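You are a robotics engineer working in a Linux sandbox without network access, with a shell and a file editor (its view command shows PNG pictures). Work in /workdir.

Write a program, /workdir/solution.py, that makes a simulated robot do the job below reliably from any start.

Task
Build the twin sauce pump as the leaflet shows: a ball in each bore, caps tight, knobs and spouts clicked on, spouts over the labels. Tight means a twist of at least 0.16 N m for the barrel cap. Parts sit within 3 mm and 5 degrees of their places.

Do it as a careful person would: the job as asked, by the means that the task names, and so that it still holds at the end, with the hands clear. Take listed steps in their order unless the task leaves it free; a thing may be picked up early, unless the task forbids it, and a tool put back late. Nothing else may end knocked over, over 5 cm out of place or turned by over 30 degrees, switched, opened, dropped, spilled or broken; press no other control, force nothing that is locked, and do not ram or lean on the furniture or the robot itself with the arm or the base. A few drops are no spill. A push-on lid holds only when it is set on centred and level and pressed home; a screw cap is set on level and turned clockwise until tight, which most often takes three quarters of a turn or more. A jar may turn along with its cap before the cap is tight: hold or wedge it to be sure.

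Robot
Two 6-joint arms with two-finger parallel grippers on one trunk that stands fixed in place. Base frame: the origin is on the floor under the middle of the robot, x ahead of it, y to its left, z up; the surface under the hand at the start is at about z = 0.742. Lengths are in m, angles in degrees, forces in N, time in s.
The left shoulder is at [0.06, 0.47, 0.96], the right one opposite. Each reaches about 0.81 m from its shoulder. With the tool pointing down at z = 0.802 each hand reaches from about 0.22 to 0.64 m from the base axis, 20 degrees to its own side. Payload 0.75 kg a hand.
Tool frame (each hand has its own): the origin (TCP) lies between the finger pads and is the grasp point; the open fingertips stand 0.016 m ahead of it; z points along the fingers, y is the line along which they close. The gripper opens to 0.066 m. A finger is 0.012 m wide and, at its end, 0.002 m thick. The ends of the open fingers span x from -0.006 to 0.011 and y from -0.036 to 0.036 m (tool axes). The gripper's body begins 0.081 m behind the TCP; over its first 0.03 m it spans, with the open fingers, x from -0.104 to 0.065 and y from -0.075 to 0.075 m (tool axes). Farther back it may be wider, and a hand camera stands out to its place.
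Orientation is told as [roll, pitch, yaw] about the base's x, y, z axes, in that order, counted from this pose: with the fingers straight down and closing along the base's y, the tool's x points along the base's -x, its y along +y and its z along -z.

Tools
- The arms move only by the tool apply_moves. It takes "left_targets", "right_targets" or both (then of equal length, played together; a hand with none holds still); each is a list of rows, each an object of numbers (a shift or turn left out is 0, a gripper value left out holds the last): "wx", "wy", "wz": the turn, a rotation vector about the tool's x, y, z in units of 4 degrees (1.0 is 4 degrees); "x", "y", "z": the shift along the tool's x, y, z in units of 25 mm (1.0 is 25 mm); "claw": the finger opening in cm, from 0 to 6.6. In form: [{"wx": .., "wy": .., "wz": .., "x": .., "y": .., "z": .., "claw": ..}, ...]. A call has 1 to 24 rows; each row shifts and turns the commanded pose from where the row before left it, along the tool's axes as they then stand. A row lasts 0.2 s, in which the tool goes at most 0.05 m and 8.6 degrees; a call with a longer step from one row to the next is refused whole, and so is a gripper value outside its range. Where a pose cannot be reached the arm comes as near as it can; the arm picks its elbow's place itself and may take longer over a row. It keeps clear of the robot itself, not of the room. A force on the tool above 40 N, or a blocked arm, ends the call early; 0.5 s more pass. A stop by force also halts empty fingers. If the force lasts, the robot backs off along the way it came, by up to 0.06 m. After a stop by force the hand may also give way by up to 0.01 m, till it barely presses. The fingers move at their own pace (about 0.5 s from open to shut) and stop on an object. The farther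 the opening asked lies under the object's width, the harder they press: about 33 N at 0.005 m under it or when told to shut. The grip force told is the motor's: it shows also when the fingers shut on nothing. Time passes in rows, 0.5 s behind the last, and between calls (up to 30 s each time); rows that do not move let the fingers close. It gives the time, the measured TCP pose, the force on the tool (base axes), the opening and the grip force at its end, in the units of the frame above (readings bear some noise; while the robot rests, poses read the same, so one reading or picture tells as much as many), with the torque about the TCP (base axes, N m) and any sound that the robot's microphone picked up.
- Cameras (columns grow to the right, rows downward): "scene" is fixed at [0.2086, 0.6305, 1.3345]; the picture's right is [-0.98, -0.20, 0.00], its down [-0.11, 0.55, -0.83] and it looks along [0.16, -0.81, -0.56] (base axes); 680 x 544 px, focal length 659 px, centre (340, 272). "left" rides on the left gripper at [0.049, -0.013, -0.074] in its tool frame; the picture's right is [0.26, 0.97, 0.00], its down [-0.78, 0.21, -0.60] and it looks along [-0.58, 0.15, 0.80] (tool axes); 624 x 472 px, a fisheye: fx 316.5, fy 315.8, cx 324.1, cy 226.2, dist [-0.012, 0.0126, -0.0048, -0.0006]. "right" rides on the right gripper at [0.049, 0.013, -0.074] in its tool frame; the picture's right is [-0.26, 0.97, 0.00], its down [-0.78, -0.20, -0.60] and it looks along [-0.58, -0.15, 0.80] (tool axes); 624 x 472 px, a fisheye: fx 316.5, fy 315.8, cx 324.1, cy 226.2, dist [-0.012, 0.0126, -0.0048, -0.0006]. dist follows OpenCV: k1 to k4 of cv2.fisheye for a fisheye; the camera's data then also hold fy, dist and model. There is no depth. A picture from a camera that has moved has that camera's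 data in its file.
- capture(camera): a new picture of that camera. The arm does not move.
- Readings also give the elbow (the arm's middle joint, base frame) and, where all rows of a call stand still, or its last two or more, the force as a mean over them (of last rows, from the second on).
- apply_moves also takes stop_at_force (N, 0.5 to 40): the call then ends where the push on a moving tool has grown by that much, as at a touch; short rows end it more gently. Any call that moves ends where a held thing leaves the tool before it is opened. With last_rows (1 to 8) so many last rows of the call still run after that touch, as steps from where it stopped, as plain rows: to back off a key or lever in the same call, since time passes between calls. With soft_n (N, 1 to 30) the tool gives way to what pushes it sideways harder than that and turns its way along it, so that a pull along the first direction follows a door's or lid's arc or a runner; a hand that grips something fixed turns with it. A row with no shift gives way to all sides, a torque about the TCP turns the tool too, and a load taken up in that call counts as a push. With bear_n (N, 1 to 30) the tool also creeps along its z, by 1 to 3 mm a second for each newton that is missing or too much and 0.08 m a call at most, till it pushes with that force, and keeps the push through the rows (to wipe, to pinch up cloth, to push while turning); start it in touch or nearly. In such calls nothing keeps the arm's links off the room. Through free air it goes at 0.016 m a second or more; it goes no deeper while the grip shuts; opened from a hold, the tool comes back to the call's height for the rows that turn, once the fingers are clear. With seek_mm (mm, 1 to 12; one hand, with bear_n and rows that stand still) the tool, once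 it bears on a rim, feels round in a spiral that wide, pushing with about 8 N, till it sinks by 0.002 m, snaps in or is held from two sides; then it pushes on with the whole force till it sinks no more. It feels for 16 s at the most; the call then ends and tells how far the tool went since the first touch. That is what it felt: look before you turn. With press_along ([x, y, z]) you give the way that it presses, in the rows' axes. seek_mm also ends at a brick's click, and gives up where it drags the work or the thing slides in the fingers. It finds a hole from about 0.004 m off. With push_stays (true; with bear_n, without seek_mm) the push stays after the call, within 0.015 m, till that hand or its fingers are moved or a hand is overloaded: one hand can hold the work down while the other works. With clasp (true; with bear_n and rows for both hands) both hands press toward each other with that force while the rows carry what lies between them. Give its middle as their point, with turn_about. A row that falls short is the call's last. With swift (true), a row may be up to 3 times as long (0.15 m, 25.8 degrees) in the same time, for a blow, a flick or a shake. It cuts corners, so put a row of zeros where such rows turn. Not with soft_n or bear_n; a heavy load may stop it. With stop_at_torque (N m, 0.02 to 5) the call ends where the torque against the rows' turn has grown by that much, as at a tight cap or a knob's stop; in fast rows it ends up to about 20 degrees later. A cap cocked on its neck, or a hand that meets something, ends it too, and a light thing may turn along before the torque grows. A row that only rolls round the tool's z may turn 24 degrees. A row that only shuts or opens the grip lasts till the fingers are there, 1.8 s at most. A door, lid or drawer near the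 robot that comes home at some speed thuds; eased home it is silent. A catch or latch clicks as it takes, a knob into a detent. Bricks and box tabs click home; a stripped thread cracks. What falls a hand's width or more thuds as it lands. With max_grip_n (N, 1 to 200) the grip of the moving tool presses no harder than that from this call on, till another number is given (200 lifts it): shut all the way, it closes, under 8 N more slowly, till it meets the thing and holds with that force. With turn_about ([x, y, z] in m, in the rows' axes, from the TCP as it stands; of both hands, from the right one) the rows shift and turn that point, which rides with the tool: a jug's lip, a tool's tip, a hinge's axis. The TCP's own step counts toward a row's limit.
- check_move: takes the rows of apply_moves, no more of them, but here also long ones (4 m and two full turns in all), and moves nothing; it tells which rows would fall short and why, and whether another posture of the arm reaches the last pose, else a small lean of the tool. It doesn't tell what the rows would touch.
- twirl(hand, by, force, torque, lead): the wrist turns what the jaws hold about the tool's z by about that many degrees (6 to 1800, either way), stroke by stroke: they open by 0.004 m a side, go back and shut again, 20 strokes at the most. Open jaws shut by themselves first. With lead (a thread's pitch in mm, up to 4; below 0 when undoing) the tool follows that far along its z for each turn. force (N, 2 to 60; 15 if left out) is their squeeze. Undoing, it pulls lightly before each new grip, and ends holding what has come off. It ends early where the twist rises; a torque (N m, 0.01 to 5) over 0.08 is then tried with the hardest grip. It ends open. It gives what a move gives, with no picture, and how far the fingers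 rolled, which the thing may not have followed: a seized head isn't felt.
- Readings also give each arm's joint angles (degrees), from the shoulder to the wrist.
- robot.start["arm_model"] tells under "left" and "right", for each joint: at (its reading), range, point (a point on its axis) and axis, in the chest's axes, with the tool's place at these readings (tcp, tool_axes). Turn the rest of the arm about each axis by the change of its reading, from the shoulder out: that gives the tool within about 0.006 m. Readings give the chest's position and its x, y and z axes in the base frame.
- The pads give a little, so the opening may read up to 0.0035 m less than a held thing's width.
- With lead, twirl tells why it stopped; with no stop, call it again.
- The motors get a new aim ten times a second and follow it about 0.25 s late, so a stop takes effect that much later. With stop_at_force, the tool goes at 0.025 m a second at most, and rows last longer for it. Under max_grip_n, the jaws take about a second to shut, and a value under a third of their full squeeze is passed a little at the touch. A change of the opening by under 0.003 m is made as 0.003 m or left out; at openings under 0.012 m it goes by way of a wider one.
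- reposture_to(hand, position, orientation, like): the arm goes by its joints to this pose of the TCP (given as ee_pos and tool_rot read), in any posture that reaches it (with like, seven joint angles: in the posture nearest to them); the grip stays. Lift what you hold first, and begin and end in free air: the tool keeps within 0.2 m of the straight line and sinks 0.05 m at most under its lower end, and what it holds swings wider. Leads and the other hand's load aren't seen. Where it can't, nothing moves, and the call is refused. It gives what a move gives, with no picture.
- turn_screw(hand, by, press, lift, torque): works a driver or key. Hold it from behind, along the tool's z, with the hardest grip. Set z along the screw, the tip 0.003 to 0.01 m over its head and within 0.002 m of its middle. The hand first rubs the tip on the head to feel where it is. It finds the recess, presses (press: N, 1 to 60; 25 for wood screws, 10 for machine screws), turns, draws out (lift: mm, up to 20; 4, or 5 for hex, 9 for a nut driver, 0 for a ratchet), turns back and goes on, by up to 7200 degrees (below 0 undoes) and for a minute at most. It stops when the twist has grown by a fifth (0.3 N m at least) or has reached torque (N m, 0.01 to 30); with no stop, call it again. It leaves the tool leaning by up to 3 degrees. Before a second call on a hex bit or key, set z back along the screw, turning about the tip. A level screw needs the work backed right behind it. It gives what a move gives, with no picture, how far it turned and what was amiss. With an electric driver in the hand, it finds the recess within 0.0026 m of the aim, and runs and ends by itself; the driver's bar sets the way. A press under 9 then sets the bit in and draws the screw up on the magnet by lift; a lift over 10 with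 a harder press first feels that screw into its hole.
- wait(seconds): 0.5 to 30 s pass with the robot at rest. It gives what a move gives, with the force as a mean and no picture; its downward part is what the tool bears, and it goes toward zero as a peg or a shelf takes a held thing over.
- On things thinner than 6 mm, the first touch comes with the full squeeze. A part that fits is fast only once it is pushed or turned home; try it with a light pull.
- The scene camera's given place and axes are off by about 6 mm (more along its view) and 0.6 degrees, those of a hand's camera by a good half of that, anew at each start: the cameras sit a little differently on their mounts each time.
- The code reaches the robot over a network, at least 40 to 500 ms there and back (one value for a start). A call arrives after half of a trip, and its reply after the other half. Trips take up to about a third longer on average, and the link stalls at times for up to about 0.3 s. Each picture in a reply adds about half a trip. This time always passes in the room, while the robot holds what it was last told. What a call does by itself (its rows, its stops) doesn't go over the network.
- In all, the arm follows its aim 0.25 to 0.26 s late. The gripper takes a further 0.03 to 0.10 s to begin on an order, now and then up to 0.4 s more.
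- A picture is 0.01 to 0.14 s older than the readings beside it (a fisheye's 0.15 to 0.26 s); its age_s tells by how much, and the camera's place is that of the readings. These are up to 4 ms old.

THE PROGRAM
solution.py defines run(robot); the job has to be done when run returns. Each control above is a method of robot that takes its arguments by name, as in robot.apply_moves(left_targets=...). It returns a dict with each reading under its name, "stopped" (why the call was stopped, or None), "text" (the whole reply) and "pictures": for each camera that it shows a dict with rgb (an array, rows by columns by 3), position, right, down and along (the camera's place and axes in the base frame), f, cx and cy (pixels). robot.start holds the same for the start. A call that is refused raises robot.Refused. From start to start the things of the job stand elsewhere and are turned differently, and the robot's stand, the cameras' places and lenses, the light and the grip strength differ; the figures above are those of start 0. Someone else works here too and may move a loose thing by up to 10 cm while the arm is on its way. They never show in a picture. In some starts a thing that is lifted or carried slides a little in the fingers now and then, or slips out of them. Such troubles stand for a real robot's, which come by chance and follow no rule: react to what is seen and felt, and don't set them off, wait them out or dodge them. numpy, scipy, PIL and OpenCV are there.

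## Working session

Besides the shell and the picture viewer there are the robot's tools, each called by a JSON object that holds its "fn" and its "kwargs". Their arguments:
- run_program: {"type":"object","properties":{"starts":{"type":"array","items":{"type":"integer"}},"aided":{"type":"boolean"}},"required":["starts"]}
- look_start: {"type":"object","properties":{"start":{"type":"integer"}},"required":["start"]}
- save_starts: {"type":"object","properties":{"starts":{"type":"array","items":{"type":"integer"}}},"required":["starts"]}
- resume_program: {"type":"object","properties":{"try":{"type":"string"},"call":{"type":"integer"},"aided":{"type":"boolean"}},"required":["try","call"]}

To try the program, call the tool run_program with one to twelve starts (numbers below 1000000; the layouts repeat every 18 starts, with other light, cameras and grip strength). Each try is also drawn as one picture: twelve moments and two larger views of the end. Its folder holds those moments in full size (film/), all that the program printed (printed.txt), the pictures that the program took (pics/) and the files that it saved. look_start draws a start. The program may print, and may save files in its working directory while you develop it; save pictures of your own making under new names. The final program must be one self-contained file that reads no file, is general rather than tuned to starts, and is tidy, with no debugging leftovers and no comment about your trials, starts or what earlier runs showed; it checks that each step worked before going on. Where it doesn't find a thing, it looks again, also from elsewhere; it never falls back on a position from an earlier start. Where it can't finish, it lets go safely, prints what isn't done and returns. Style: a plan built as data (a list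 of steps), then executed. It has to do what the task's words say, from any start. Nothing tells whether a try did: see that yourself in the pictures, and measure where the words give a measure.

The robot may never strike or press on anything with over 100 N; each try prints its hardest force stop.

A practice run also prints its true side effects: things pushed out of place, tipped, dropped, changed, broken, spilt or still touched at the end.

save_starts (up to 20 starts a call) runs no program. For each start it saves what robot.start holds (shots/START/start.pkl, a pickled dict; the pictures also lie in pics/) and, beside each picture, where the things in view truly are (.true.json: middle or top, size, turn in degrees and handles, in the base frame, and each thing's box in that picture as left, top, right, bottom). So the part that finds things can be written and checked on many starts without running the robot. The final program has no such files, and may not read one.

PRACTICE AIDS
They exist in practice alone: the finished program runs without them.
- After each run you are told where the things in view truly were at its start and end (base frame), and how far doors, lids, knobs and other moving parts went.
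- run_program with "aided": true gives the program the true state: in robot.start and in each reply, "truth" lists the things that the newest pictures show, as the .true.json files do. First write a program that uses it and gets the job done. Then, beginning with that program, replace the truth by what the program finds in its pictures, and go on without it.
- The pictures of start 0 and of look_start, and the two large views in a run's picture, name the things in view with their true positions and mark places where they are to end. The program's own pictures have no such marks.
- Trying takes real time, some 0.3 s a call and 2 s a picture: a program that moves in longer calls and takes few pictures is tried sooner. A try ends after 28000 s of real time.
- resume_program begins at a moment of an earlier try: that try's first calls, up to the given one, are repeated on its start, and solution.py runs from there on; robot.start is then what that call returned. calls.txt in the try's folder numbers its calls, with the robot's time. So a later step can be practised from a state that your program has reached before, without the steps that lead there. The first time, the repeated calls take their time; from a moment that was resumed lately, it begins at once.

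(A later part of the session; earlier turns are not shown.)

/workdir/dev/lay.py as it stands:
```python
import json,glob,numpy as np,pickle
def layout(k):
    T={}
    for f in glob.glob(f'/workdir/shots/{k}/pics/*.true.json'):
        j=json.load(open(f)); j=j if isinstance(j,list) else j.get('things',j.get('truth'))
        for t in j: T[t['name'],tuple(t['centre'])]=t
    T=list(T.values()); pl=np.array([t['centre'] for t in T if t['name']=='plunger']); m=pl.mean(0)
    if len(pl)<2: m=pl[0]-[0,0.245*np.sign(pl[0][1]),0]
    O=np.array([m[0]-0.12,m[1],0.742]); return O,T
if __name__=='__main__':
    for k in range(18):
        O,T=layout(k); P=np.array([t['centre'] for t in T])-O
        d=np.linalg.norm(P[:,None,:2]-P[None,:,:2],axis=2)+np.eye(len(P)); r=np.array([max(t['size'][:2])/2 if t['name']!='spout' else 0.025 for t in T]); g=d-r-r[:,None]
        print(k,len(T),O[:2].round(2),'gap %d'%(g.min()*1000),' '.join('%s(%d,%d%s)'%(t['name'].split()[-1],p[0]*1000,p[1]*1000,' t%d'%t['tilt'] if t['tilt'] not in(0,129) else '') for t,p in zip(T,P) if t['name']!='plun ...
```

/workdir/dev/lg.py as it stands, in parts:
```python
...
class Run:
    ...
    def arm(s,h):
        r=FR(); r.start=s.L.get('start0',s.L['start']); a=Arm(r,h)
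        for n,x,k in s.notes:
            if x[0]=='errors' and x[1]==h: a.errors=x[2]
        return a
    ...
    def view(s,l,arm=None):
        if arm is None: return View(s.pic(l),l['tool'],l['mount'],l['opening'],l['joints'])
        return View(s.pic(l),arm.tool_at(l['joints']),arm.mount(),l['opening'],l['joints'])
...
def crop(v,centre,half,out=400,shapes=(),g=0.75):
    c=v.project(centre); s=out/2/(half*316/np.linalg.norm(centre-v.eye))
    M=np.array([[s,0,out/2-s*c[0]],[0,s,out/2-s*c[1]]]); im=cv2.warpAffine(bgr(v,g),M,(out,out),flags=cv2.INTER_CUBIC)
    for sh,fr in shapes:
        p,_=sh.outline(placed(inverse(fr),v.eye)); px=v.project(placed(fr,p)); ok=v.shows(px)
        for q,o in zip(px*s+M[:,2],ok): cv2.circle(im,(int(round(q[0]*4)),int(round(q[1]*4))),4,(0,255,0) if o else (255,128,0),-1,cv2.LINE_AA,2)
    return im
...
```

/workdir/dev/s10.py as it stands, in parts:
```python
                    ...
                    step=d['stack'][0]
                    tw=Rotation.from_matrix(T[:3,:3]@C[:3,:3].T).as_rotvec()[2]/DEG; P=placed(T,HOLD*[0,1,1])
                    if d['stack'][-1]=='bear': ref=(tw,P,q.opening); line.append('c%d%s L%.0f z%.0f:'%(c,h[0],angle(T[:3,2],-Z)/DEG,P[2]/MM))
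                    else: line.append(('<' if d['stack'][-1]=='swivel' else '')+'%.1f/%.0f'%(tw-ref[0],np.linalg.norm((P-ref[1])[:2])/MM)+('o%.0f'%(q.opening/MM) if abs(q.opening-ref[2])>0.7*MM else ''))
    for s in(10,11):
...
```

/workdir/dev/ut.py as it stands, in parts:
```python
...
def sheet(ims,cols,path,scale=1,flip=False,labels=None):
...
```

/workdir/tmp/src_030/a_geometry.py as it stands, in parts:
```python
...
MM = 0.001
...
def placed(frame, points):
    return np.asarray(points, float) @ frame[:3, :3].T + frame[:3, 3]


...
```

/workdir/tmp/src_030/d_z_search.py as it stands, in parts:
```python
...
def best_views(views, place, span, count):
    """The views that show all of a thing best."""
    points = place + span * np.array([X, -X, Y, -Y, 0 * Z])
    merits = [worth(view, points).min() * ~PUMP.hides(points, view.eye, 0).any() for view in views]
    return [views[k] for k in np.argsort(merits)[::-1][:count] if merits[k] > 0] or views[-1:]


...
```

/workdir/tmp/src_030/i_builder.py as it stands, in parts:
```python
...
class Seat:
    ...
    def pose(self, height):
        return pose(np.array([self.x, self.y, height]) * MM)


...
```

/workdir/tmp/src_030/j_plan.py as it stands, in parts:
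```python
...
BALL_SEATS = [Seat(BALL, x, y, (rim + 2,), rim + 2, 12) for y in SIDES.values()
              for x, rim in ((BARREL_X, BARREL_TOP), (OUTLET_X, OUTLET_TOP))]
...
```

```bash
cd /workdir/dev && sed -e "s/tw=Rotation.from_matrix(T\[:3,:3\]@C\[:3,:3\].T).as_rotvec()\[2\]\/DEG/tw=(q.solve(q.aim)-q.joints)[5]\/DEG/" -e "s/'%.1f\/%.0f'%(tw-ref\[0\],/'%.1f(%.2f)\/%.0f'%(tw,d[h+'_wrist_torque'][2],/" -e "s/'c%d%s L%.0f z%.0f:'%(c,h\[0\],angle(T\[:3,2\],-Z)\/DEG,P\[2\]\/MM)/'c%d%s L%.0f %.1f:'%(c,h[0],angle(T[:3,2],-Z)\/DEG,tw)/" s10.py > s11.py && python3 s11.py 030_start0 030_start2 030_start5 030_start6 030_start10 030_start11 030_start17 | cut -c1-260
```

```text
030_start0 10 8 strokes
    c640r L16 -0.1: 0.1(0.02)/1 -0.4(0.03)/1 -0.4(0.04)/2 0.3(-0.02)/3 0.6(0.09)/3 0.4(0.12)/4 0.7(0.10)/4 =>  cap (21,51) z83 a100
    c658r L17 -0.8: -0.5(0.05)/0 -0.1(0.00)/0 -0.5(-0.06)/1 -0.6(0.03)/1 0.3(0.22)/1 1.4(0.37)/1 <-1.6(-0.24)/1 =>  cap (20,51) z83 a13
    c677r L17 -1.0: 3.6(0.76)/1 <-0.9(-0.22)/1 =>  cap (20,51) z83 a9
030_start0 11 4 strokes
    c772r L0 0.5: 0.8(0.08)/0 0.5(0.07)/0 0.5(0.06)/0 0.6(0.01)/1 0.7(0.04)/1 0.7(0.05)/1 0.6(0.05)/1 0.8(0.09)/1 0.8(0.09)/1 0.7(0.06)/1 0.7(0.06)/1 0.5(0.06)/1 0.7(0.05)/1 0.9(0.08)/1 0.7(0.07)/1 0.6(0.05)/1 0.6(-0.01)/1 0.8(-0.01)/1 0.9(0.03)/1 0.6(0.04)/1 
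    c806r L0 0.2: 0.8(0.04)/0 0.6(0.08)/0 0.5(0.06)/1 0.4(0.03)/1 0.7(0.03)/1 0.7(0.01)/1 1.5(0.11)/1 2.2(0.29)/1 <0.1(-0.01)/1 =>  cap (22,-50) z83 a-13
    c827r L0 0.5: 6.5(1.04)/1o44 <0.3(0.07)/1o44 =>  cap (21,-50) z83 a-20
030_start2 10 4 strokes
    c550l L0 0.4: 1.4(0.06)/0 1.1(0.07)/0 1.0(0.09)/0 1.4(0.09)/0 1.2(0.08)/0 1.3(0.07)/0 1.4(0.08)/0 1.5(0.06)/1 1.2(0.07)/1 0.7(0.03)/1 1.0(0.07)/1 1.1(0.06)/1 1.2(0.05)/1 1.4(0.07)/1 1.0(0.00)/1 1.5(0.09)/1 1.5(0.10)/0 1.1(0.02)/0 0.9(-0.02)/0 1.3(0.09)/0 =
    c582l L0 0.5: 1.2(-0.01)/1 1.4(0.09)/0 1.0(0.02)/1 1.6(0.08)/0 1.7(0.07)/0 1.5(0.06)/0 1.7(0.17)/0 3.2(0.31)/0 <0.5(-0.10)/0 =>  cap (24,50) z83 a61
    c602l L1 0.5: 4.0(0.48)/0 <0.4(-0.05)/0 =>  cap (24,50) z83 a53
030_start2 11 9 strokes
    c772l L9 0.5: 0.7(0.05)/0 1.6(0.00)/1 0.7(0.01)/1 1.3(0.05)/1 2.1(0.19)/1 <-0.1(-0.15)/1 =>  cap (25,-48) z83 a-10
    c789l L10 0.8: 2.5(0.35)/0 2.5(0.32)/4 4.2(0.58)/7 <0.4(-0.01)/7 =>  cap (25,-48) z83 a-27
    c804l L10 0.3: 3.1(0.42)/1o44 <-0.0(-0.20)/1o44 =>  cap (25,-48) z83 a-27
030_start5 10 7 strokes
    c634l L16 -0.5: -0.0(0.11)/0 -0.1(0.08)/0 -0.4(0.04)/1 -0.5(0.02)/1 -0.2(0.05)/1 0.2(0.10)/1 0.7(0.10)/1 0.6(0.15)/1 =>  cap (23,52) z84 a-77
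    c653l L16 -0.6: -0.4(0.13)/0 -0.1(0.10)/0 -0.4(0.04)/1 0.0(0.05)/1 -0.4(0.05)/1 0.0(0.14)/2 0.9(0.27)/2 <-0.9(-0.08)/1 =>  cap (22,53) z83 a176
    c672l L16 -1.0: 0.3(0.20)/1 1.2(0.26)/5o43 <-1.1(-0.09)/5o43 =>  cap (25,52) z83 a166
030_start5 11 13 strokes
    c892r L38 -0.9: -0.9(0.09)/3 -0.7(0.05)/6 -0.5(0.12)/9 -0.4(0.13)/12 =>  cap (21,-60) z83 a95
    c908r L38 -0.4: -0.4(0.12)/4 -0.8(0.06)/7 -1.4(0.17)/11 -0.5(0.31)/14 =>  cap (20,-62) z83 a35
    c924r L38 -0.4: 1.1(0.50)/3 1.9(0.31)/8o42 1.3(0.42)/12o41 1.3(0.42)/18o41 =>  cap (17,-65) z83 a21
030_start6 10 4 strokes
    c521l L0 0.0: 0.2(-0.01)/0 0.5(0.01)/0 0.4(0.04)/0 0.7(0.04)/0 0.5(-0.01)/0 0.5(0.01)/0 0.6(0.09)/0 0.5(0.05)/0 0.7(0.02)/0 0.7(0.05)/0 0.7(-0.01)/0 0.3(-0.04)/0 0.3(0.01)/0 0.7(0.07)/0 0.2(-0.03)/0 0.9(0.04)/0 0.3(0.00)/0 0.5(0.01)/0 0.6(0.04)/0 0.2(-0.01
    c554l L0 0.2: 0.7(0.07)/0 0.5(0.05)/0 0.5(0.04)/0 0.5(0.03)/0 0.4(0.03)/1 0.5(0.01)/1 1.2(0.19)/1 2.6(0.28)/1 <0.2(-0.03)/1 =>  cap (21,52) z83 a4
    c575l L1 0.4: 5.1(0.74)/1 <0.0(0.00)/1 =>  cap (20,53) z83 a0
030_start6 11 9 strokes
    c741r L31 -1.4: -1.4(0.13)/1 -0.5(0.08)/1 -1.4(0.03)/1 -1.4(0.08)/1 -0.9(0.14)/1 -0.4(0.18)/1 =>  cap (25,-48) z83 a-72
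    c758r L31 -1.4: -1.2(0.15)/0 -1.5(0.07)/0 -1.5(0.04)/0 -0.8(0.08)/1 0.3(0.32)/1 0.9(0.51)/2 =>  cap (24,-48) z83 a-161
    c775r L31 -1.3: 2.8(0.90)/5o45 <-0.6(0.03)/4o44 =>  cap (25,-49) z83 a-162
030_start10 10 7 strokes
    c601l L16 -1.0: -0.1(-0.02)/0 -0.2(-0.04)/1 -1.0(-0.03)/1 -0.7(-0.05)/1 -0.5(0.02)/1 -0.5(0.08)/1 -0.6(0.09)/1 0.2(0.09)/2 =>  cap (24,51) z84 a92 body 0.0
    c621l L17 -0.9: -0.6(0.00)/0 -0.5(-0.03)/1 -0.4(-0.01)/1 -1.2(-0.06)/1 -0.8(0.04)/1 -0.9(0.04)/1 0.3(0.17)/1 0.8(0.38)/1 <-1.4(-0.36)/1 =>  cap (24,52) z83 a-26 body 1.0
    c642l L17 -0.8: 2.5(0.49)/1 <-0.8(-0.15)/1 =>  cap (24,52) z83 a-31 body 1.0
030_start10 11 9 strokes
    c807r L17 -0.5: 0.0(0.11)/0 0.0(-0.04)/0 -0.5(0.01)/1 -0.1(0.07)/1 -0.1(0.11)/1 0.3(0.13)/1 =>  cap (24,-50) z83 a-10 body 0.0
    c825r L17 -0.2: -0.7(0.01)/0 -1.0(0.01)/0 -0.8(0.01)/0 -0.7(0.11)/0 0.9(0.32)/0 3.1(0.74)/0 <-0.9(-0.21)/0 =>  cap (24,-50) z83 a-95 body 0.0
    c844r L17 -0.3: 2.4(0.49)/5 <-0.8(0.01)/5 =>  cap (24,-50) z83 a-95 body 0.0
030_start11 10 7 strokes
    c552l L16 -1.0: -0.3(0.04)/0 -0.8(0.01)/0 -0.2(0.04)/1 -1.2(-0.03)/1 -0.6(-0.06)/1 -0.7(0.05)/1 -0.2(0.09)/1 -0.1(0.10)/2 =>  cap (24,51) z84 a-119
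    c572l L17 -0.9: -0.6(0.02)/0 -0.5(0.02)/0 -0.6(0.02)/1 -1.1(-0.01)/1 -0.7(0.00)/1 -0.9(0.10)/1 -0.1(0.25)/1 0.8(0.38)/1 =>  cap (24,51) z83 a122
    c593l L16 -0.8: 3.9(0.70)/4o44 <-0.5(-0.14)/4o44 =>  cap (23,50) z83 a118
030_start11 11 8 strokes
    c746r L17 -0.2: 0.7(0.05)/0 0.4(0.07)/1 -0.1(0.06)/1 0.3(0.00)/1 0.4(0.07)/1 -0.0(0.16)/2 0.3(0.09)/2 =>  cap (18,-51) z84 a178
    c764r L17 -0.5: -0.4(0.05)/0 -0.0(0.06)/0 -0.9(0.01)/0 0.0(-0.02)/1 -0.3(0.05)/0 -0.0(0.08)/0 0.6(0.20)/0 <-0.5(-0.20)/1 =>  cap (18,-51) z83 a76
    c783r L17 -0.8: 1.5(0.27)/1 <-1.2(-0.21)/1 =>  cap (17,-52) z83 a67
030_start17 10 7 strokes
    c571l L17 -0.0: -0.5(0.09)/0 -1.1(0.04)/0 -0.5(0.02)/1 -0.7(0.04)/1 -0.7(0.06)/1 -0.9(0.12)/1 -0.6(0.11)/1 -0.6(0.12)/1 =>  cap (25,50) z84 a-58
    c591l L17 -0.7: -0.9(0.11)/0 -0.5(0.06)/0 -0.8(-0.02)/0 -0.8(0.00)/1 -0.8(0.06)/1 -0.2(0.06)/1 0.0(0.29)/1 1.8(0.57)/1 <-1.3(-0.34)/1 =>  cap (25,50) z83 a-176
    c611l L16 -0.6: 1.3(0.36)/4 0.2(0.14)/12o32 0.0(-0.01)/10o0 =>  cap (41,43) z83 a-173
030_start17 11 0 strokes
```

```bash
cd /workdir/dev && cat ../runs/030_start7/printed.txt | cut -c1-220; python3 s2.py 030_start7 5 6 | cut -c1-220
```

```text
Trouble with 'click on the spout at x = -21, y = 50 mm': the spout does not come to hand
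   at step 5 call 570 shot 194 ('click_on', 'insert', 'fetch', 'carry_out', 'take', 'seek', 'peer')
Trouble with 'click on the spout at x = -21, y = 50 mm': the spout does not come to hand
   at step 5 call 961 shot 344 ('click_on', 'insert', 'fetch', 'carry_out', 'take', 'seek', 'peer')
Trouble with 'click on the spout at x = -21, y = 50 mm': the left arm was stopped: stopped in row 3 (left hand): the force on the tool passed its limit at 40 N (the readings are from after the stop); the commanded pose i
   at step 5 call 1038 shot 366 ('click_on', 'insert', 'fetch', 'carry_out', 'take', 'rise')
Trouble in backing off: the left arm was stopped: stopped in row 4 (left hand): the force on the tool passed its limit at 40 N (the readings are from after the stop); the commanded pose is now the measured one
Trouble with 'click on the spout at x = -21, y = 50 mm': the spout does not come to hand
   at step 5 call 1393 shot 502 ('click_on', 'insert', 'fetch', 'carry_out', 'take', 'seek', 'peer')
calls 1393 pics 502 t 0 cpu 670 real 2685
Traceback (most recent call last):
  File "solution.py", line 2042, in run
    try: _run(robot)
         ~~~~^^^^^^^
  File "solution.py", line 1941, in run
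    if not carry_through(robot, builder, step):
           ~~~~~~~~~~~~~^^^^^^^^^^^^^^^^^^^^^^
  File "solution.py", line 2051, in carry_through
    return _ct1(robot,builder,step)
  File "solution.py", line 2032, in carry_through
    ok=_ct(robot,builder,step)
  File "solution.py", line 1932, in carry_through
    builder.recover()
    ~~~~~~~~~~~~~~~^^
  File "solution.py", line 2037, in _recover
    print('   at step',STEP[0],'call',ncall(),'shot',self.arms[0].robot.shots,LOG['calls'][-1][2]['stack'][1:]); return _rec(self,*a)
                                                                                                                        ~~~~^^^^^^^^^
  File "solution.py", line 1984, in g
    try: return f(*a,**k)
                ~^^^^^^^^
  File "solution.py", line 1592, in recover
    foot = arm.load[:3, 3]
           ~~~~~~~~^^^^^^^
TypeError: 'NoneType' object is not subscriptable
45 c184 l 5 take spout m0.36/0.36/0.28/0.31 n160 at [-201.1  132.6   27.2] tilt 130.5 yaw 168 d(2.2,4.8) err [-3.  -2.1  3.9] true tilt 90 turn -6.0
46 c188 l 5 peer 
47 c190 l 5 peer 
48 c192 l 5 peer 
49 c194 l 5 peer 
50 c198 l 5 peer 
51 c200 l 5 peer 
52 c202 l 5 peer 
53 c204 l 5 peer 
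54 c206 l 5 peer 
55 c211 r 5 peer 
56 c213 r 5 peer 
57 c215 r 5 peer 
58 c217 r 5 peer 
59 c219 r 5 peer 
60 c223 l 5 take spout m0.44/0.34/0.34/0.38 n162 at [-201.1  130.2   24.8] tilt 128.3 yaw 175 d(2.2,7.7) err [ 0.9 -3.4  4. ] true tilt 90 turn -6.0
61 c227 l 5 peer 
62 c229 l 5 peer 
63 c231 l 5 peer 
64 c233 l 5 peer 
65 c237 l 5 peer 
66 c239 l 5 peer 
67 c241 l 5 peer 
68 c243 l 5 peer 
69 c245 l 5 peer 
70 c250 r 5 peer 
71 c252 r 5 peer 
72 c254 r 5 peer 
73 c256 r 5 peer 
74 c258 r 5 peer 
75 c262 l 5 take spout m0.38/0.38/0.32/0.34 n160 at [-200.6  132.4   26.5] tilt 127.7 yaw 171 d(1.6,6.6) err [-1.8 -2.3  3.8] true tilt 90 turn -6.0
76 c266 l 5 peer 
77 c268 l 5 peer 
78 c270 l 5 peer 
79 c272 l 5 peer 
80 c276 l 5 peer 
81 c278 l 5 peer 
82 c280 l 5 peer 
83 c282 l 5 peer 
84 c284 l 5 peer 
85 c289 r 5 peer 
86 c291 r 5 peer 
87 c293 r 5 peer 
88 c295 r 5 peer 
89 c297 r 5 peer 
90 c301 l 5 take spout m0.40/0.40/0.31/0.28 n159 at [-201.5  132.    26.6] tilt 127.4 yaw 171 d(1.9,6.9) err [-2.5 -2.6  3.9] true tilt 90 turn -6.0
91 c305 l 5 peer 
92 c307 l 5 peer 
93 c309 l 5 peer 
94 c311 l 5 peer 
95 c315 l 5 peer 
96 c317 l 5 peer 
97 c319 l 5 peer 
98 c321 l 5 peer 
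99 c323 l 5 peer 
100 c328 r 5 peer 
101 c330 r 5 peer 
102 c332 r 5 peer 
103 c334 r 5 peer 
104 c336 r 5 peer 
105 c340 l 5 take spout m0.46/0.46/0.38/0.35 n160 at [-201.6  132.1   27.4] tilt 126.8 yaw 173 d(2.6,8.4) err [-2.4 -2.3  4.7] true tilt 90 turn -6.0
106 c344 l 5 peer 
107 c346 l 5 peer 
108 c348 l 5 peer 
109 c350 l 5 peer 
110 c354 l 5 peer 
111 c356 l 5 peer 
112 c358 l 5 peer 
113 c360 l 5 peer 
114 c362 l 5 peer 
115 c367 r 5 peer 
116 c369 r 5 peer 
117 c371 r 5 peer 
118 c373 r 5 peer 
119 c375 r 5 peer 
120 c379 l 5 take spout m0.34/0.50/0.28/0.28 n119 at [-200.1  123.8   -1.1] tilt 3.7 yaw 83 d(1.4,9.2) err [-15.3  -5.5  10.6] true tilt 90 turn -6.0
121 c383 l 5 peer 
122 c385 l 5 peer 
123 c387 l 5 peer 
124 c389 l 5 peer 
125 c393 l 5 peer 
126 c395 l 5 peer 
127 c397 l 5 peer 
128 c399 l 5 peer 
129 c401 l 5 peer 
130 c406 r 5 peer 
131 c408 r 5 peer 
132 c410 r 5 peer 
133 c412 r 5 peer 
134 c414 r 5 peer 
135 c418 l 5 take spout m0.29/0.29/0.35/0.29 n123 at [-200.4  124.9    0.2] tilt 6.6 yaw 162 d(3.1,7.5) err [ 0.9  1.9 10.1] true tilt 90 turn -6.0
136 c422 l 5 peer 
137 c424 l 5 peer 
138 c426 l 5 peer 
139 c428 l 5 peer 
140 c432 l 5 peer 
141 c434 l 5 peer 
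142 c436 l 5 peer 
143 c438 l 5 peer 
144 c440 l 5 peer 
145 c445 r 5 peer 
146 c447 r 5 peer 
147 c449 r 5 peer 
148 c451 r 5 peer 
149 c453 r 5 peer 
150 c457 l 5 take spout m0.37/0.27/0.42/0.35 n172 at [-190.8  114.7   21.5] tilt 117.5 yaw -16 d(3.8,15.1) err [-13.8  20.8   3.6] true tilt 90 turn -6.0
151 c461 l 5 peer 
152 c463 l 5 peer 
153 c465 l 5 peer 
154 c467 l 5 peer 
155 c471 l 5 peer 
156 c473 l 5 peer 
157 c475 l 5 peer 
158 c477 l 5 peer 
159 c479 l 5 peer 
160 c484 r 5 peer 
161 c486 r 5 peer 
162 c488 r 5 peer 
163 c490 r 5 peer 
164 c492 r 5 peer 
165 c496 l 5 take spout m0.31/0.31/0.33/0.31 n122 at [-200.   121.2    0.7] tilt 2.7 yaw 162 d(0.8,3.9) err [ 1.5 -0.  11. ] true tilt 90 turn -6.0
166 c500 l 5 peer 
167 c502 l 5 peer 
168 c504 l 5 peer 
169 c506 l 5 peer 
170 c510 l 5 peer 
171 c512 l 5 peer 
172 c514 l 5 peer 
173 c516 l 5 peer 
174 c518 l 5 peer 
175 c523 r 5 peer 
176 c525 r 5 peer 
177 c527 r 5 peer 
178 c529 r 5 peer 
179 c531 r 5 peer 
180 c535 l 5 take spout m0.38/0.38/0.35/0.37 n160 at [-200.9  131.8   25.9] tilt 130.6 yaw 169 d(1.1,2.2) err [-1.2 -2.7  3.9] true tilt 90 turn -6.0
181 c539 l 5 peer 
182 c541 l 5 peer 
183 c543 l 5 peer 
184 c545 l 5 peer 
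185 c549 l 5 peer 
186 c551 l 5 peer 
187 c553 l 5 peer 
188 c555 l 5 peer 
189 c557 l 5 peer 
190 c562 r 5 peer 
191 c564 r 5 peer 
192 c566 r 5 peer 
193 c568 r 5 peer 
194 c570 r 5 peer 
195 c575 l 5 take spout m0.38/0.37/0.37/0.29 n162 at [-201.2  130.4   24.7] tilt 128.1 yaw 175 d(2.8,8.0) err [ 0.9 -3.2  4.1] true tilt 90 turn -6.0
196 c579 l 5 peer 
197 c581 l 5 peer 
198 c583 l 5 peer 
199 c585 l 5 peer 
200 c589 l 5 peer 
201 c591 l 5 peer 
202 c593 l 5 peer 
203 c595 l 5 peer 
204 c597 l 5 peer 
205 c602 r 5 peer 
206 c604 r 5 peer 
207 c606 r 5 peer 
208 c608 r 5 peer 
209 c610 r 5 peer 
210 c614 l 5 take spout m0.39/0.39/0.29/0.36 n157 at [-202.   133.4   28.7] tilt 130.4 yaw 166 d(3.5,7.1) err [-4.8 -1.5  4.9] true tilt 90 turn -6.0
211 c618 l 5 peer 
212 c620 l 5 peer 
213 c622 l 5 peer 
214 c624 l 5 peer 
215 c628 l 5 peer 
216 c630 l 5 peer 
217 c632 l 5 peer 
218 c634 l 5 peer 
219 c636 l 5 peer 
220 c641 r 5 peer 
221 c643 r 5 peer 
222 c645 r 5 peer 
223 c647 r 5 peer 
224 c649 r 5 peer 
225 c653 l 5 take spout m0.31/0.31/0.21/0.34 n167 at [-192.2  135.1   25.8] tilt 126.6 yaw 94 d(0.8,4.3) err [-20.8   2.7   4. ] true tilt 90 turn -6.0
226 c657 l 5 peer 
227 c659 l 5 peer 
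228 c661 l 5 peer 
229 c663 l 5 peer 
230 c667 l 5 peer 
231 c669 l 5 peer 
232 c671 l 5 peer 
233 c673 l 5 peer 
234 c675 l 5 peer 
235 c680 r 5 peer 
236 c682 r 5 peer 
237 c684 r 5 peer 
238 c686 r 5 peer 
239 c688 r 5 peer 
240 c692 l 5 take spout m0.45/0.45/0.30/0.35 n158 at [-201.5  133.    27.6] tilt 130.7 yaw 167 d(2.6,5.1) err [-3.7 -1.9  4.2] true tilt 90 turn -6.0
241 c696 l 5 peer 
242 c698 l 5 peer 
243 c700 l 5 peer 
244 c702 l 5 peer 
245 c706 l 5 peer 
246 c708 l 5 peer 
247 c710 l 5 peer 
248 c712 l 5 peer 
249 c714 l 5 peer 
250 c719 r 5 peer 
251 c721 r 5 peer 
252 c723 r 5 peer 
253 c725 r 5 peer 
254 c727 r 5 peer 
255 c731 l 5 take spout m0.41/0.41/0.31/0.34 n157 at [-201.8  133.3   27.6] tilt 131.0 yaw 165 d(2.4,6.0) err [-4.5 -1.7  4.1] true tilt 90 turn -6.0
256 c735 l 5 peer 
257 c737 l 5 peer 
258 c739 l 5 peer 
259 c741 l 5 peer 
260 c745 l 5 peer 
261 c747 l 5 peer 
262 c749 l 5 peer 
263 c751 l 5 peer 
264 c753 l 5 peer 
265 c758 r 5 peer 
266 c760 r 5 peer 
267 c762 r 5 peer 
268 c764 r 5 peer 
269 c766 r 5 peer 
270 c770 l 5 take spout m0.37/0.37/0.38/0.35 n120 at [-199.   128.4   -1.5] tilt 2.8 yaw -62 d(3.4,3.6) err [-18.4  24.4  10.1] true tilt 90 turn -6.0
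271 c774 l 5 peer 
272 c776 l 5 peer 
273 c778 l 5 peer 
274 c780 l 5 peer 
275 c784 l 5 peer 
276 c786 l 5 peer 
277 c788 l 5 peer 
278 c790 l 5 peer 
279 c792 l 5 peer 
280 c797 r 5 peer 
281 c799 r 5 peer 
282 c801 r 5 peer 
283 c803 r 5 peer 
284 c805 r 5 peer 
285 c809 l 5 take spout m0.40/0.40/0.37/0.37 n160 at [-201.2  131.4   25.1] tilt 128.9 yaw 171 d(1.3,3.4) err [-1.1 -3.   3.3] true tilt 90 turn -6.0
286 c813 l 5 peer 
287 c815 l 5 peer 
288 c817 l 5 peer 
289 c819 l 5 peer 
290 c823 l 5 peer 
291 c825 l 5 peer 
292 c827 l 5 peer 
293 c829 l 5 peer 
294 c831 l 5 peer 
295 c836 r 5 peer 
296 c838 r 5 peer 
297 c840 r 5 peer 
298 c842 r 5 peer 
299 c844 r 5 peer 
300 c848 l 5 take spout m0.31/0.24/0.24/0.44 n119 at [-200.   124.    -1.2] tilt 4.8 yaw 73 d(1.5,5.1) err [-17.4  -4.2  10.7] true tilt 90 turn -6.0
301 c852 l 5 peer 
302 c854 l 5 peer 
303 c856 l 5 peer 
304 c858 l 5 peer 
305 c862 l 5 peer 
306 c864 l 5 peer 
307 c866 l 5 peer 
308 c868 l 5 peer 
309 c870 l 5 peer 
310 c875 r 5 peer 
311 c877 r 5 peer 
312 c879 r 5 peer 
313 c881 r 5 peer 
314 c883 r 5 peer 
315 c887 l 5 take spout m0.43/0.43/0.24/0.30 n157 at [-201.5  132.4   27.8] tilt 132.3 yaw 164 d(2.8,8.2) err [-4.9 -2.4  3.6] true tilt 90 turn -6.0
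316 c891 l 5 peer 
317 c893 l 5 peer 
318 c895 l 5 peer 
319 c897 l 5 peer 
320 c901 l 5 peer 
321 c903 l 5 peer 
322 c905 l 5 peer 
323 c907 l 5 peer 
324 c909 l 5 peer 
325 c914 r 5 peer 
326 c916 r 5 peer 
327 c918 r 5 peer 
328 c920 r 5 peer 
329 c922 r 5 peer 
330 c926 l 5 take spout m0.36/0.36/0.30/0.30 n160 at [-201.4  131.7   25.6] tilt 131.2 yaw 169 d(1.3,3.4) err [-1.2 -2.6  3.8] true tilt 90 turn -6.0
331 c930 l 5 peer 
332 c932 l 5 peer 
333 c934 l 5 peer 
334 c936 l 5 peer 
335 c940 l 5 peer 
336 c942 l 5 peer 
337 c944 l 5 peer 
338 c946 l 5 peer 
339 c948 l 5 peer 
340 c953 r 5 peer 
341 c955 r 5 peer 
342 c957 r 5 peer 
343 c959 r 5 peer 
344 c961 r 5 peer 
345 c966 l 5 take spout m0.40/0.40/0.30/0.44 n118 at [-200.   127.3    0.1] tilt 1.8 yaw -64 d(3.5,4.5) err [-19.4  25.1  10.5] true tilt 90 turn -6.0
346 c970 l 5 peer 
347 c972 l 5 peer 
348 c974 l 5 peer 
349 c976 l 5 peer 
350 c980 l 5 peer 
351 c982 l 5 peer 
352 c984 l 5 peer 
353 c986 l 5 peer 
354 c988 l 5 peer 
355 c993 r 5 peer 
356 c995 r 5 peer 
357 c997 r 5 peer 
358 c999 r 5 peer 
359 c1001 r 5 peer 
360 c1005 l 5 take spout m0.39/0.33/0.33/0.50/0.42 n119 at [-199.9  122.8   -1.5] tilt 6.5 yaw 85 d(2.1,12.2) err [-14.5  -5.3  10.9] true tilt 90 turn -6.0
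361 c1010 r 5 take spout m0.38/0.35/0.38/0.40 n121 at [-200.9  130.    -0.6] tilt 4.9 yaw 85 d(0.9,7.0) err [-13.4  -0.2  10.6] true tilt 90 turn -6.0
362 c1014 r 5 peer 
363 c1017 l 5 peer 
364 c1019 l 5 peer 
365 c1021 l 5 peer 
366 c1025 l 5 take spout m0.66/0.68/0.68/0.41/0.52 n31 at [138.6 259.4   0.8] tilt 3.2 yaw -146 d(1.7,5.4) err [ 44.8 321.9   9. ] true tilt 129 turn 104.0
367 c1042 l 5 take spout m0.52/0.55/0.59/0.50 n44 at [120.2 248.7  24. ] tilt 127.3 yaw 159 d(1.5,4.5) err [ 34.4 312.1   1.4] true tilt 129 turn 104.0
368 c1046 l 5 take spout m0.43/0.44/0.29/0.46 n70 at [113.4 251.    0.7] tilt 3.3 yaw 129 d(3.2,7.3) err [ 16.6 293.1   8.8] true tilt 129 turn 104.0
369 c1050 l 5 peer 
370 c1052 l 5 peer 
371 c1054 l 5 peer 
372 c1056 l 5 peer 
373 c1060 l 5 peer 
374 c1062 l 5 peer 
375 c1064 l 5 peer 
376 c1066 l 5 peer 
377 c1068 l 5 peer 
378 c1073 r 5 peer 
379 c1075 r 5 peer 
380 c1077 r 5 peer 
381 c1079 r 5 peer 
382 c1081 r 5 peer 
383 c1085 l 5 take spout m0.42/0.42/0.33/0.48 n119 at [-200.6  126.1   -1.6] tilt 5.1 yaw 56 d(3.0,6.5) err [-20.8  -0.3  10.5] true tilt 90 turn -6.0
384 c1089 l 5 peer 
385 c1091 l 5 peer 
386 c1093 l 5 peer 
387 c1095 l 5 peer 
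388 c1099 l 5 peer 
389 c1101 l 5 peer 
390 c1103 l 5 peer 
391 c1105 l 5 peer 
392 c1107 l 5 peer 
393 c1112 r 5 peer 
394 c1114 r 5 peer 
395 c1116 r 5 peer 
396 c1118 r 5 peer 
397 c1120 r 5 peer 
398 c1124 l 5 take spout m0.31/0.49/0.47/0.30 n118 at [-199.8  123.7   -1.4] tilt 5.9 yaw 80 d(1.6,7.5) err [-16.1  -4.6  10.7] true tilt 90 turn -6.0
399 c1128 l 5 peer 
400 c1130 l 5 peer 
401 c1132 l 5 peer 
402 c1134 l 5 peer 
403 c1138 l 5 peer 
404 c1140 l 5 peer 
405 c1142 l 5 peer 
406 c1144 l 5 peer 
407 c1146 l 5 peer 
408 c1151 r 5 peer 
409 c1153 r 5 peer 
410 c1155 r 5 peer 
411 c1157 r 5 peer 
412 c1159 r 5 peer 
413 c1163 l 5 take spout m0.38/0.38/0.29/0.29 n159 at [-200.5  132.2   25.9] tilt 133.3 yaw 167 d(2.5,5.3) err [-0.7 -2.1  3.7] true tilt 90 turn -6.0
414 c1167 l 5 peer 
415 c1169 l 5 peer 
416 c1171 l 5 peer 
417 c1173 l 5 peer 
418 c1177 l 5 peer 
419 c1179 l 5 peer 
420 c1181 l 5 peer 
421 c1183 l 5 peer 
422 c1185 l 5 peer 
423 c1190 r 5 peer 
424 c1192 r 5 peer 
425 c1194 r 5 peer 
426 c1196 r 5 peer 
427 c1198 r 5 peer 
428 c1202 l 5 take spout m0.33/0.24/0.24/0.33 n120 at [-200.2  122.6   -1.5] tilt 3.1 yaw 95 d(2.0,6.2) err [-12.1  -6.9  10.1] true tilt 90 turn -6.0
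429 c1206 l 5 peer 
430 c1208 l 5 peer 
431 c1210 l 5 peer 
432 c1212 l 5 peer 
433 c1216 l 5 peer 
434 c1218 l 5 peer 
435 c1220 l 5 peer 
436 c1222 l 5 peer 
437 c1224 l 5 peer 
438 c1229 r 5 peer 
439 c1231 r 5 peer 
440 c1233 r 5 peer 
441 c1235 r 5 peer 
442 c1237 r 5 peer 
443 c1241 l 5 take spout m0.40/0.40/0.28/0.37 n158 at [-201.4  133.1   27.6] tilt 130.5 yaw 167 d(2.6,5.3) err [-3.7 -1.7  4.2] true tilt 90 turn -6.0
444 c1245 l 5 peer 
445 c1247 l 5 peer 
446 c1249 l 5 peer 
447 c1251 l 5 peer 
448 c1255 l 5 peer 
449 c1257 l 5 peer 
450 c1259 l 5 peer 
451 c1261 l 5 peer 
452 c1263 l 5 peer 
453 c1268 r 5 peer 
454 c1270 r 5 peer 
455 c1272 r 5 peer 
456 c1274 r 5 peer 
457 c1276 r 5 peer 
458 c1280 l 5 take spout m0.31/0.31/0.48/0.40 n121 at [-200.2  130.1    0.9] tilt 5.9 yaw 59 d(1.8,6.0) err [-19.9  -0.3  10.8] true tilt 90 turn -6.0
459 c1284 l 5 peer 
460 c1286 l 5 peer 
461 c1288 l 5 peer 
462 c1290 l 5 peer 
463 c1294 l 5 peer 
464 c1296 l 5 peer 
465 c1298 l 5 peer 
466 c1300 l 5 peer 
467 c1302 l 5 peer 
468 c1307 r 5 peer 
469 c1309 r 5 peer 
470 c1311 r 5 peer 
471 c1313 r 5 peer 
472 c1315 r 5 peer 
473 c1319 l 5 take spout m0.34/0.34/0.26/0.36 n116 at [-200.5  124.5   -0.7] tilt 2.3 yaw -103 d(1.9,3.0) err [-9.3 22.6 10.1] true tilt 90 turn -6.0
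474 c1323 l 5 peer 
475 c1325 l 5 peer 
476 c1327 l 5 peer 
477 c1329 l 5 peer 
478 c1333 l 5 peer 
479 c1335 l 5 peer 
480 c1337 l 5 peer 
481 c1339 l 5 peer 
482 c1341 l 5 peer 
483 c1346 r 5 peer 
484 c1348 r 5 peer 
485 c1350 r 5 peer 
486 c1352 r 5 peer 
487 c1354 r 5 peer 
488 c1358 l 5 take spout m0.32/0.31/0.31/0.45 n117 at [-200.3  123.9   -1.5] tilt 4.4 yaw 81 d(1.9,7.7) err [-15.9  -5.   10.3] true tilt 90 turn -6.0
489 c1362 l 5 peer 
490 c1364 l 5 peer 
491 c1366 l 5 peer 
492 c1368 l 5 peer 
493 c1372 l 5 peer 
494 c1374 l 5 peer 
495 c1376 l 5 peer 
496 c1378 l 5 peer 
497 c1380 l 5 peer 
498 c1385 r 5 peer 
499 c1387 r 5 peer 
500 c1389 r 5 peer 
501 c1391 r 5 peer 
502 c1393 r 5 peer 
```

```bash
cd /workdir/dev && python3 - <<'EOF'
from lg import *
for k in range(18):
    O,T=lay.layout(k)
    print(k,[( ((np.array(t['centre'])-O)/MM).round().astype(int).tolist(),t['tilt']) for t in T if t['name']=='spout'])
ims=[]
for name,shots,c in(('030_start7',(45,46,47,49),(-200,132,14)),):
    R=Run(name+'/')
    for s in shots:
        l=[l for l in R.looks if l['shot']==s][0]; ims.append(crop(R.view(l),np.array(c)*MM,55*MM,400))
for k,n in((5,'030_start5'),(16,'027_start16')):
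    O,T=lay.layout(k); R=Run(n+'/'); A={h:R.arm(h) for h in('left','right')}
    t=[t for t in T if t['name']=='spout' and t['tilt']!=129][0]; c=np.array(t['centre'])-O
    vs=[R.view(l,A[l['hand']]) for l in R.looks if l['shot']<50]
    for v in best_views(vs,c,0.03,2): ims.append(crop(v,c,55*MM,400))
ut.sheet(ims,4,'/workdir/tmp/a.png')
EOF
```

```text
0 [([-111, 184, 12], 129), ([-157, -125, 12], 129)]
1 [([-111, -58, 12], 129), ([-143, -227, 12], 129)]
2 [([-152, 116, 12], 129), ([-148, -113, 12], 129)]
3 [([129, -53, 12], 129), ([27, -277, 12], 129)]
4 [([-140, 63, 12], 129), ([-40, -151, 12], 129)]
5 [([-183, 28, 11], 135), ([-14, 227, 12], 129)]
6 [([-139, 62, 12], 129), ([-125, -198, 12], 129)]
7 [([-187, 116, 10], 90), ([107, -54, 12], 129)]
8 [([-130, 68, 12], 129), ([63, -212, 12], 129)]
9 [([-116, 224, 12], 129), ([-124, -127, 12], 129)]
10 [([120, 61, 12], 129), ([-66, -172, 12], 129)]
11 [([-163, 130, 12], 129), ([-69, -217, 12], 129)]
12 [([-107, 168, 12], 129), ([-83, -155, 12], 129)]
13 [([119, -88, 12], 129), ([-139, 11, 12], 129)]
14 [([266, 228, 12], 129), ([-70, -257, 12], 129)]
15 [([123, 86, 12], 129), ([-164, 104, 12], 129)]
16 [([-169, 37, 11], 100), ([-153, -143, 12], 129)]
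17 [([-148, 71, 12], 129), ([-143, -34, 12], 129)]
```

View /workdir/tmp/a.png

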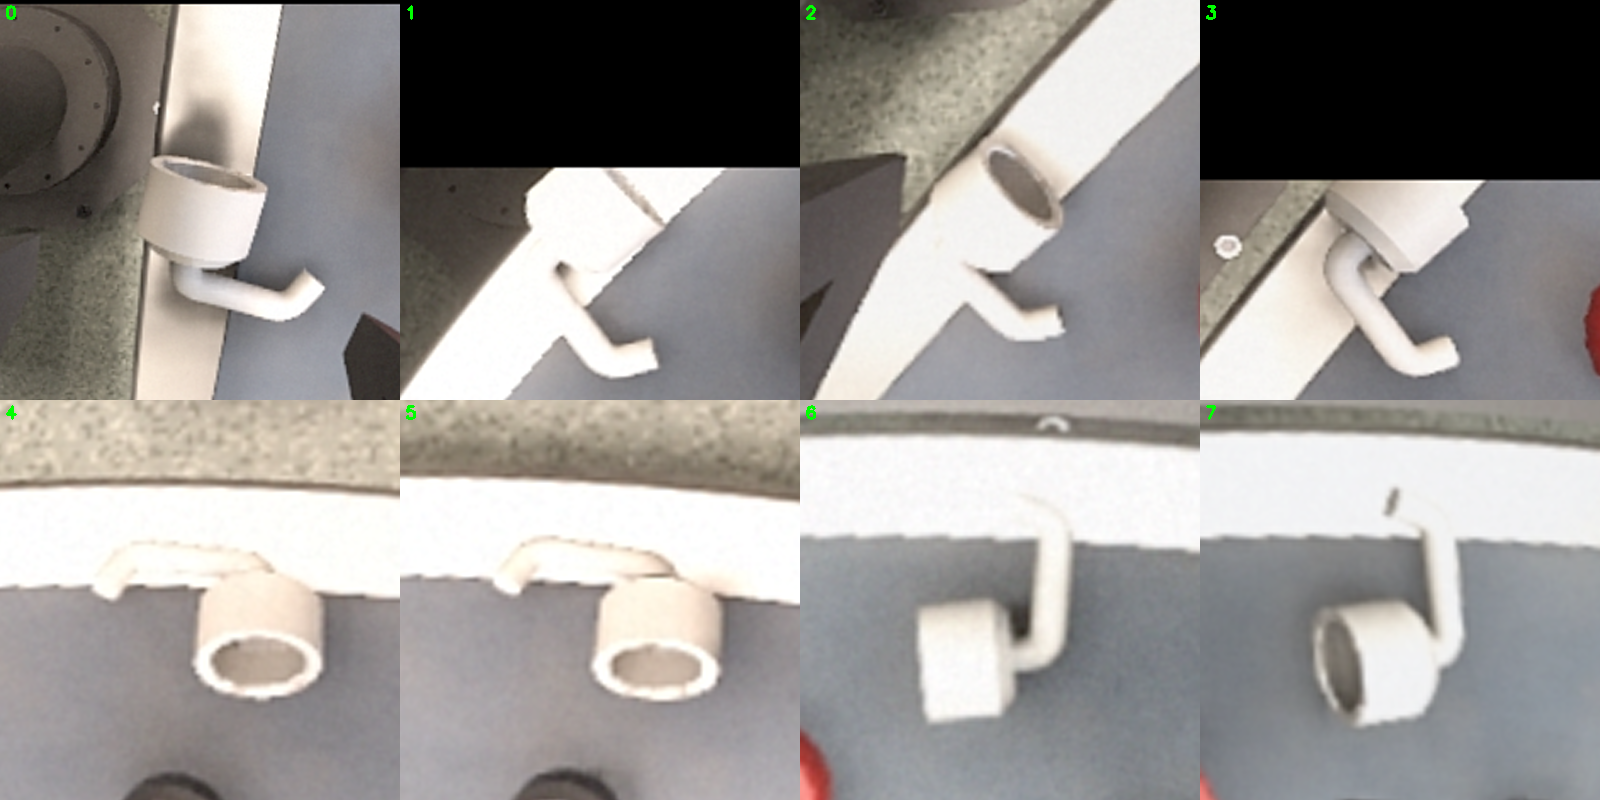

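```bash
cd /workdir/dev && cut -c1-200 ../runs/030_start5/printed.txt | head -8; python3 - <<'EOF'
from lg import *
ims=[];lab=[]
for n in('030_start0','030_start2','030_start3','030_start5','030_start6','030_start7','030_start10','030_start11','030_start17'):
    R=Run(n+'/')
    for l in R.looks:
        if l['stack'][0] in(1,2) and l['tag']=='peer':
            s=BALL_SEATS[l['stack'][0]-1]; v=R.view(l); c=placed(l['pump']@s.pose(s.home),[0,0,0.007])
            ims.append(crop(v,c,22*MM,150,g=0.6)); lab.append('%s %s'%(n[9:],'E' if 'empty' in l['stack'] else 'B'))
            cv2.drawMarker(ims[-1],(75,75),(0,255,0),0,4)
    if n=='030_start0': print([ (l['stack'][0],((l['tool']@l['mount'])[:3,3]/MM).round()) for l in R.looks if l['stack'][0] in(1,2,3,4) and l['tag']=='peer'])
ut.sheet(ims,12,'/workdir/tmp/a.png',labels=lab)
EOF
```

```text
Trouble with 'bring forward the parts behind the pump': the fingers do not get down beside the red collar
   at step 7 call 334 shot 59 ('make_room', 'carry_out', 'take', 'grasp', 'lower')
Trouble with 'bring forward the parts behind the pump': the fingers do not get down beside the red collar
   at step 7 call 350 shot 60 ('make_room', 'carry_out', 'take', 'grasp', 'lower')
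Trouble with 'bring forward the parts behind the pump': the fingers do not get down beside the red collar
   at step 7 call 367 shot 61 ('make_room', 'carry_out', 'take', 'grasp', 'lower')
Trouble with 'screw on the yellow cap at x = 25, y = -50 mm': the jaws miss the yellow cap
   at step 11 call 939 shot 102 ('screw_on', 'tighten', 'grasp', 'shut', 'jaws')
[(1, array([-30.,   9., 201.])), (1, array([-49., 115., 195.])), (2, array([-84., 103., 203.])), (2, array([-80., 106., 203.])), (3, array([ -60., -105.,  198.])), (4, array([-27., -43., 222.]))]
```

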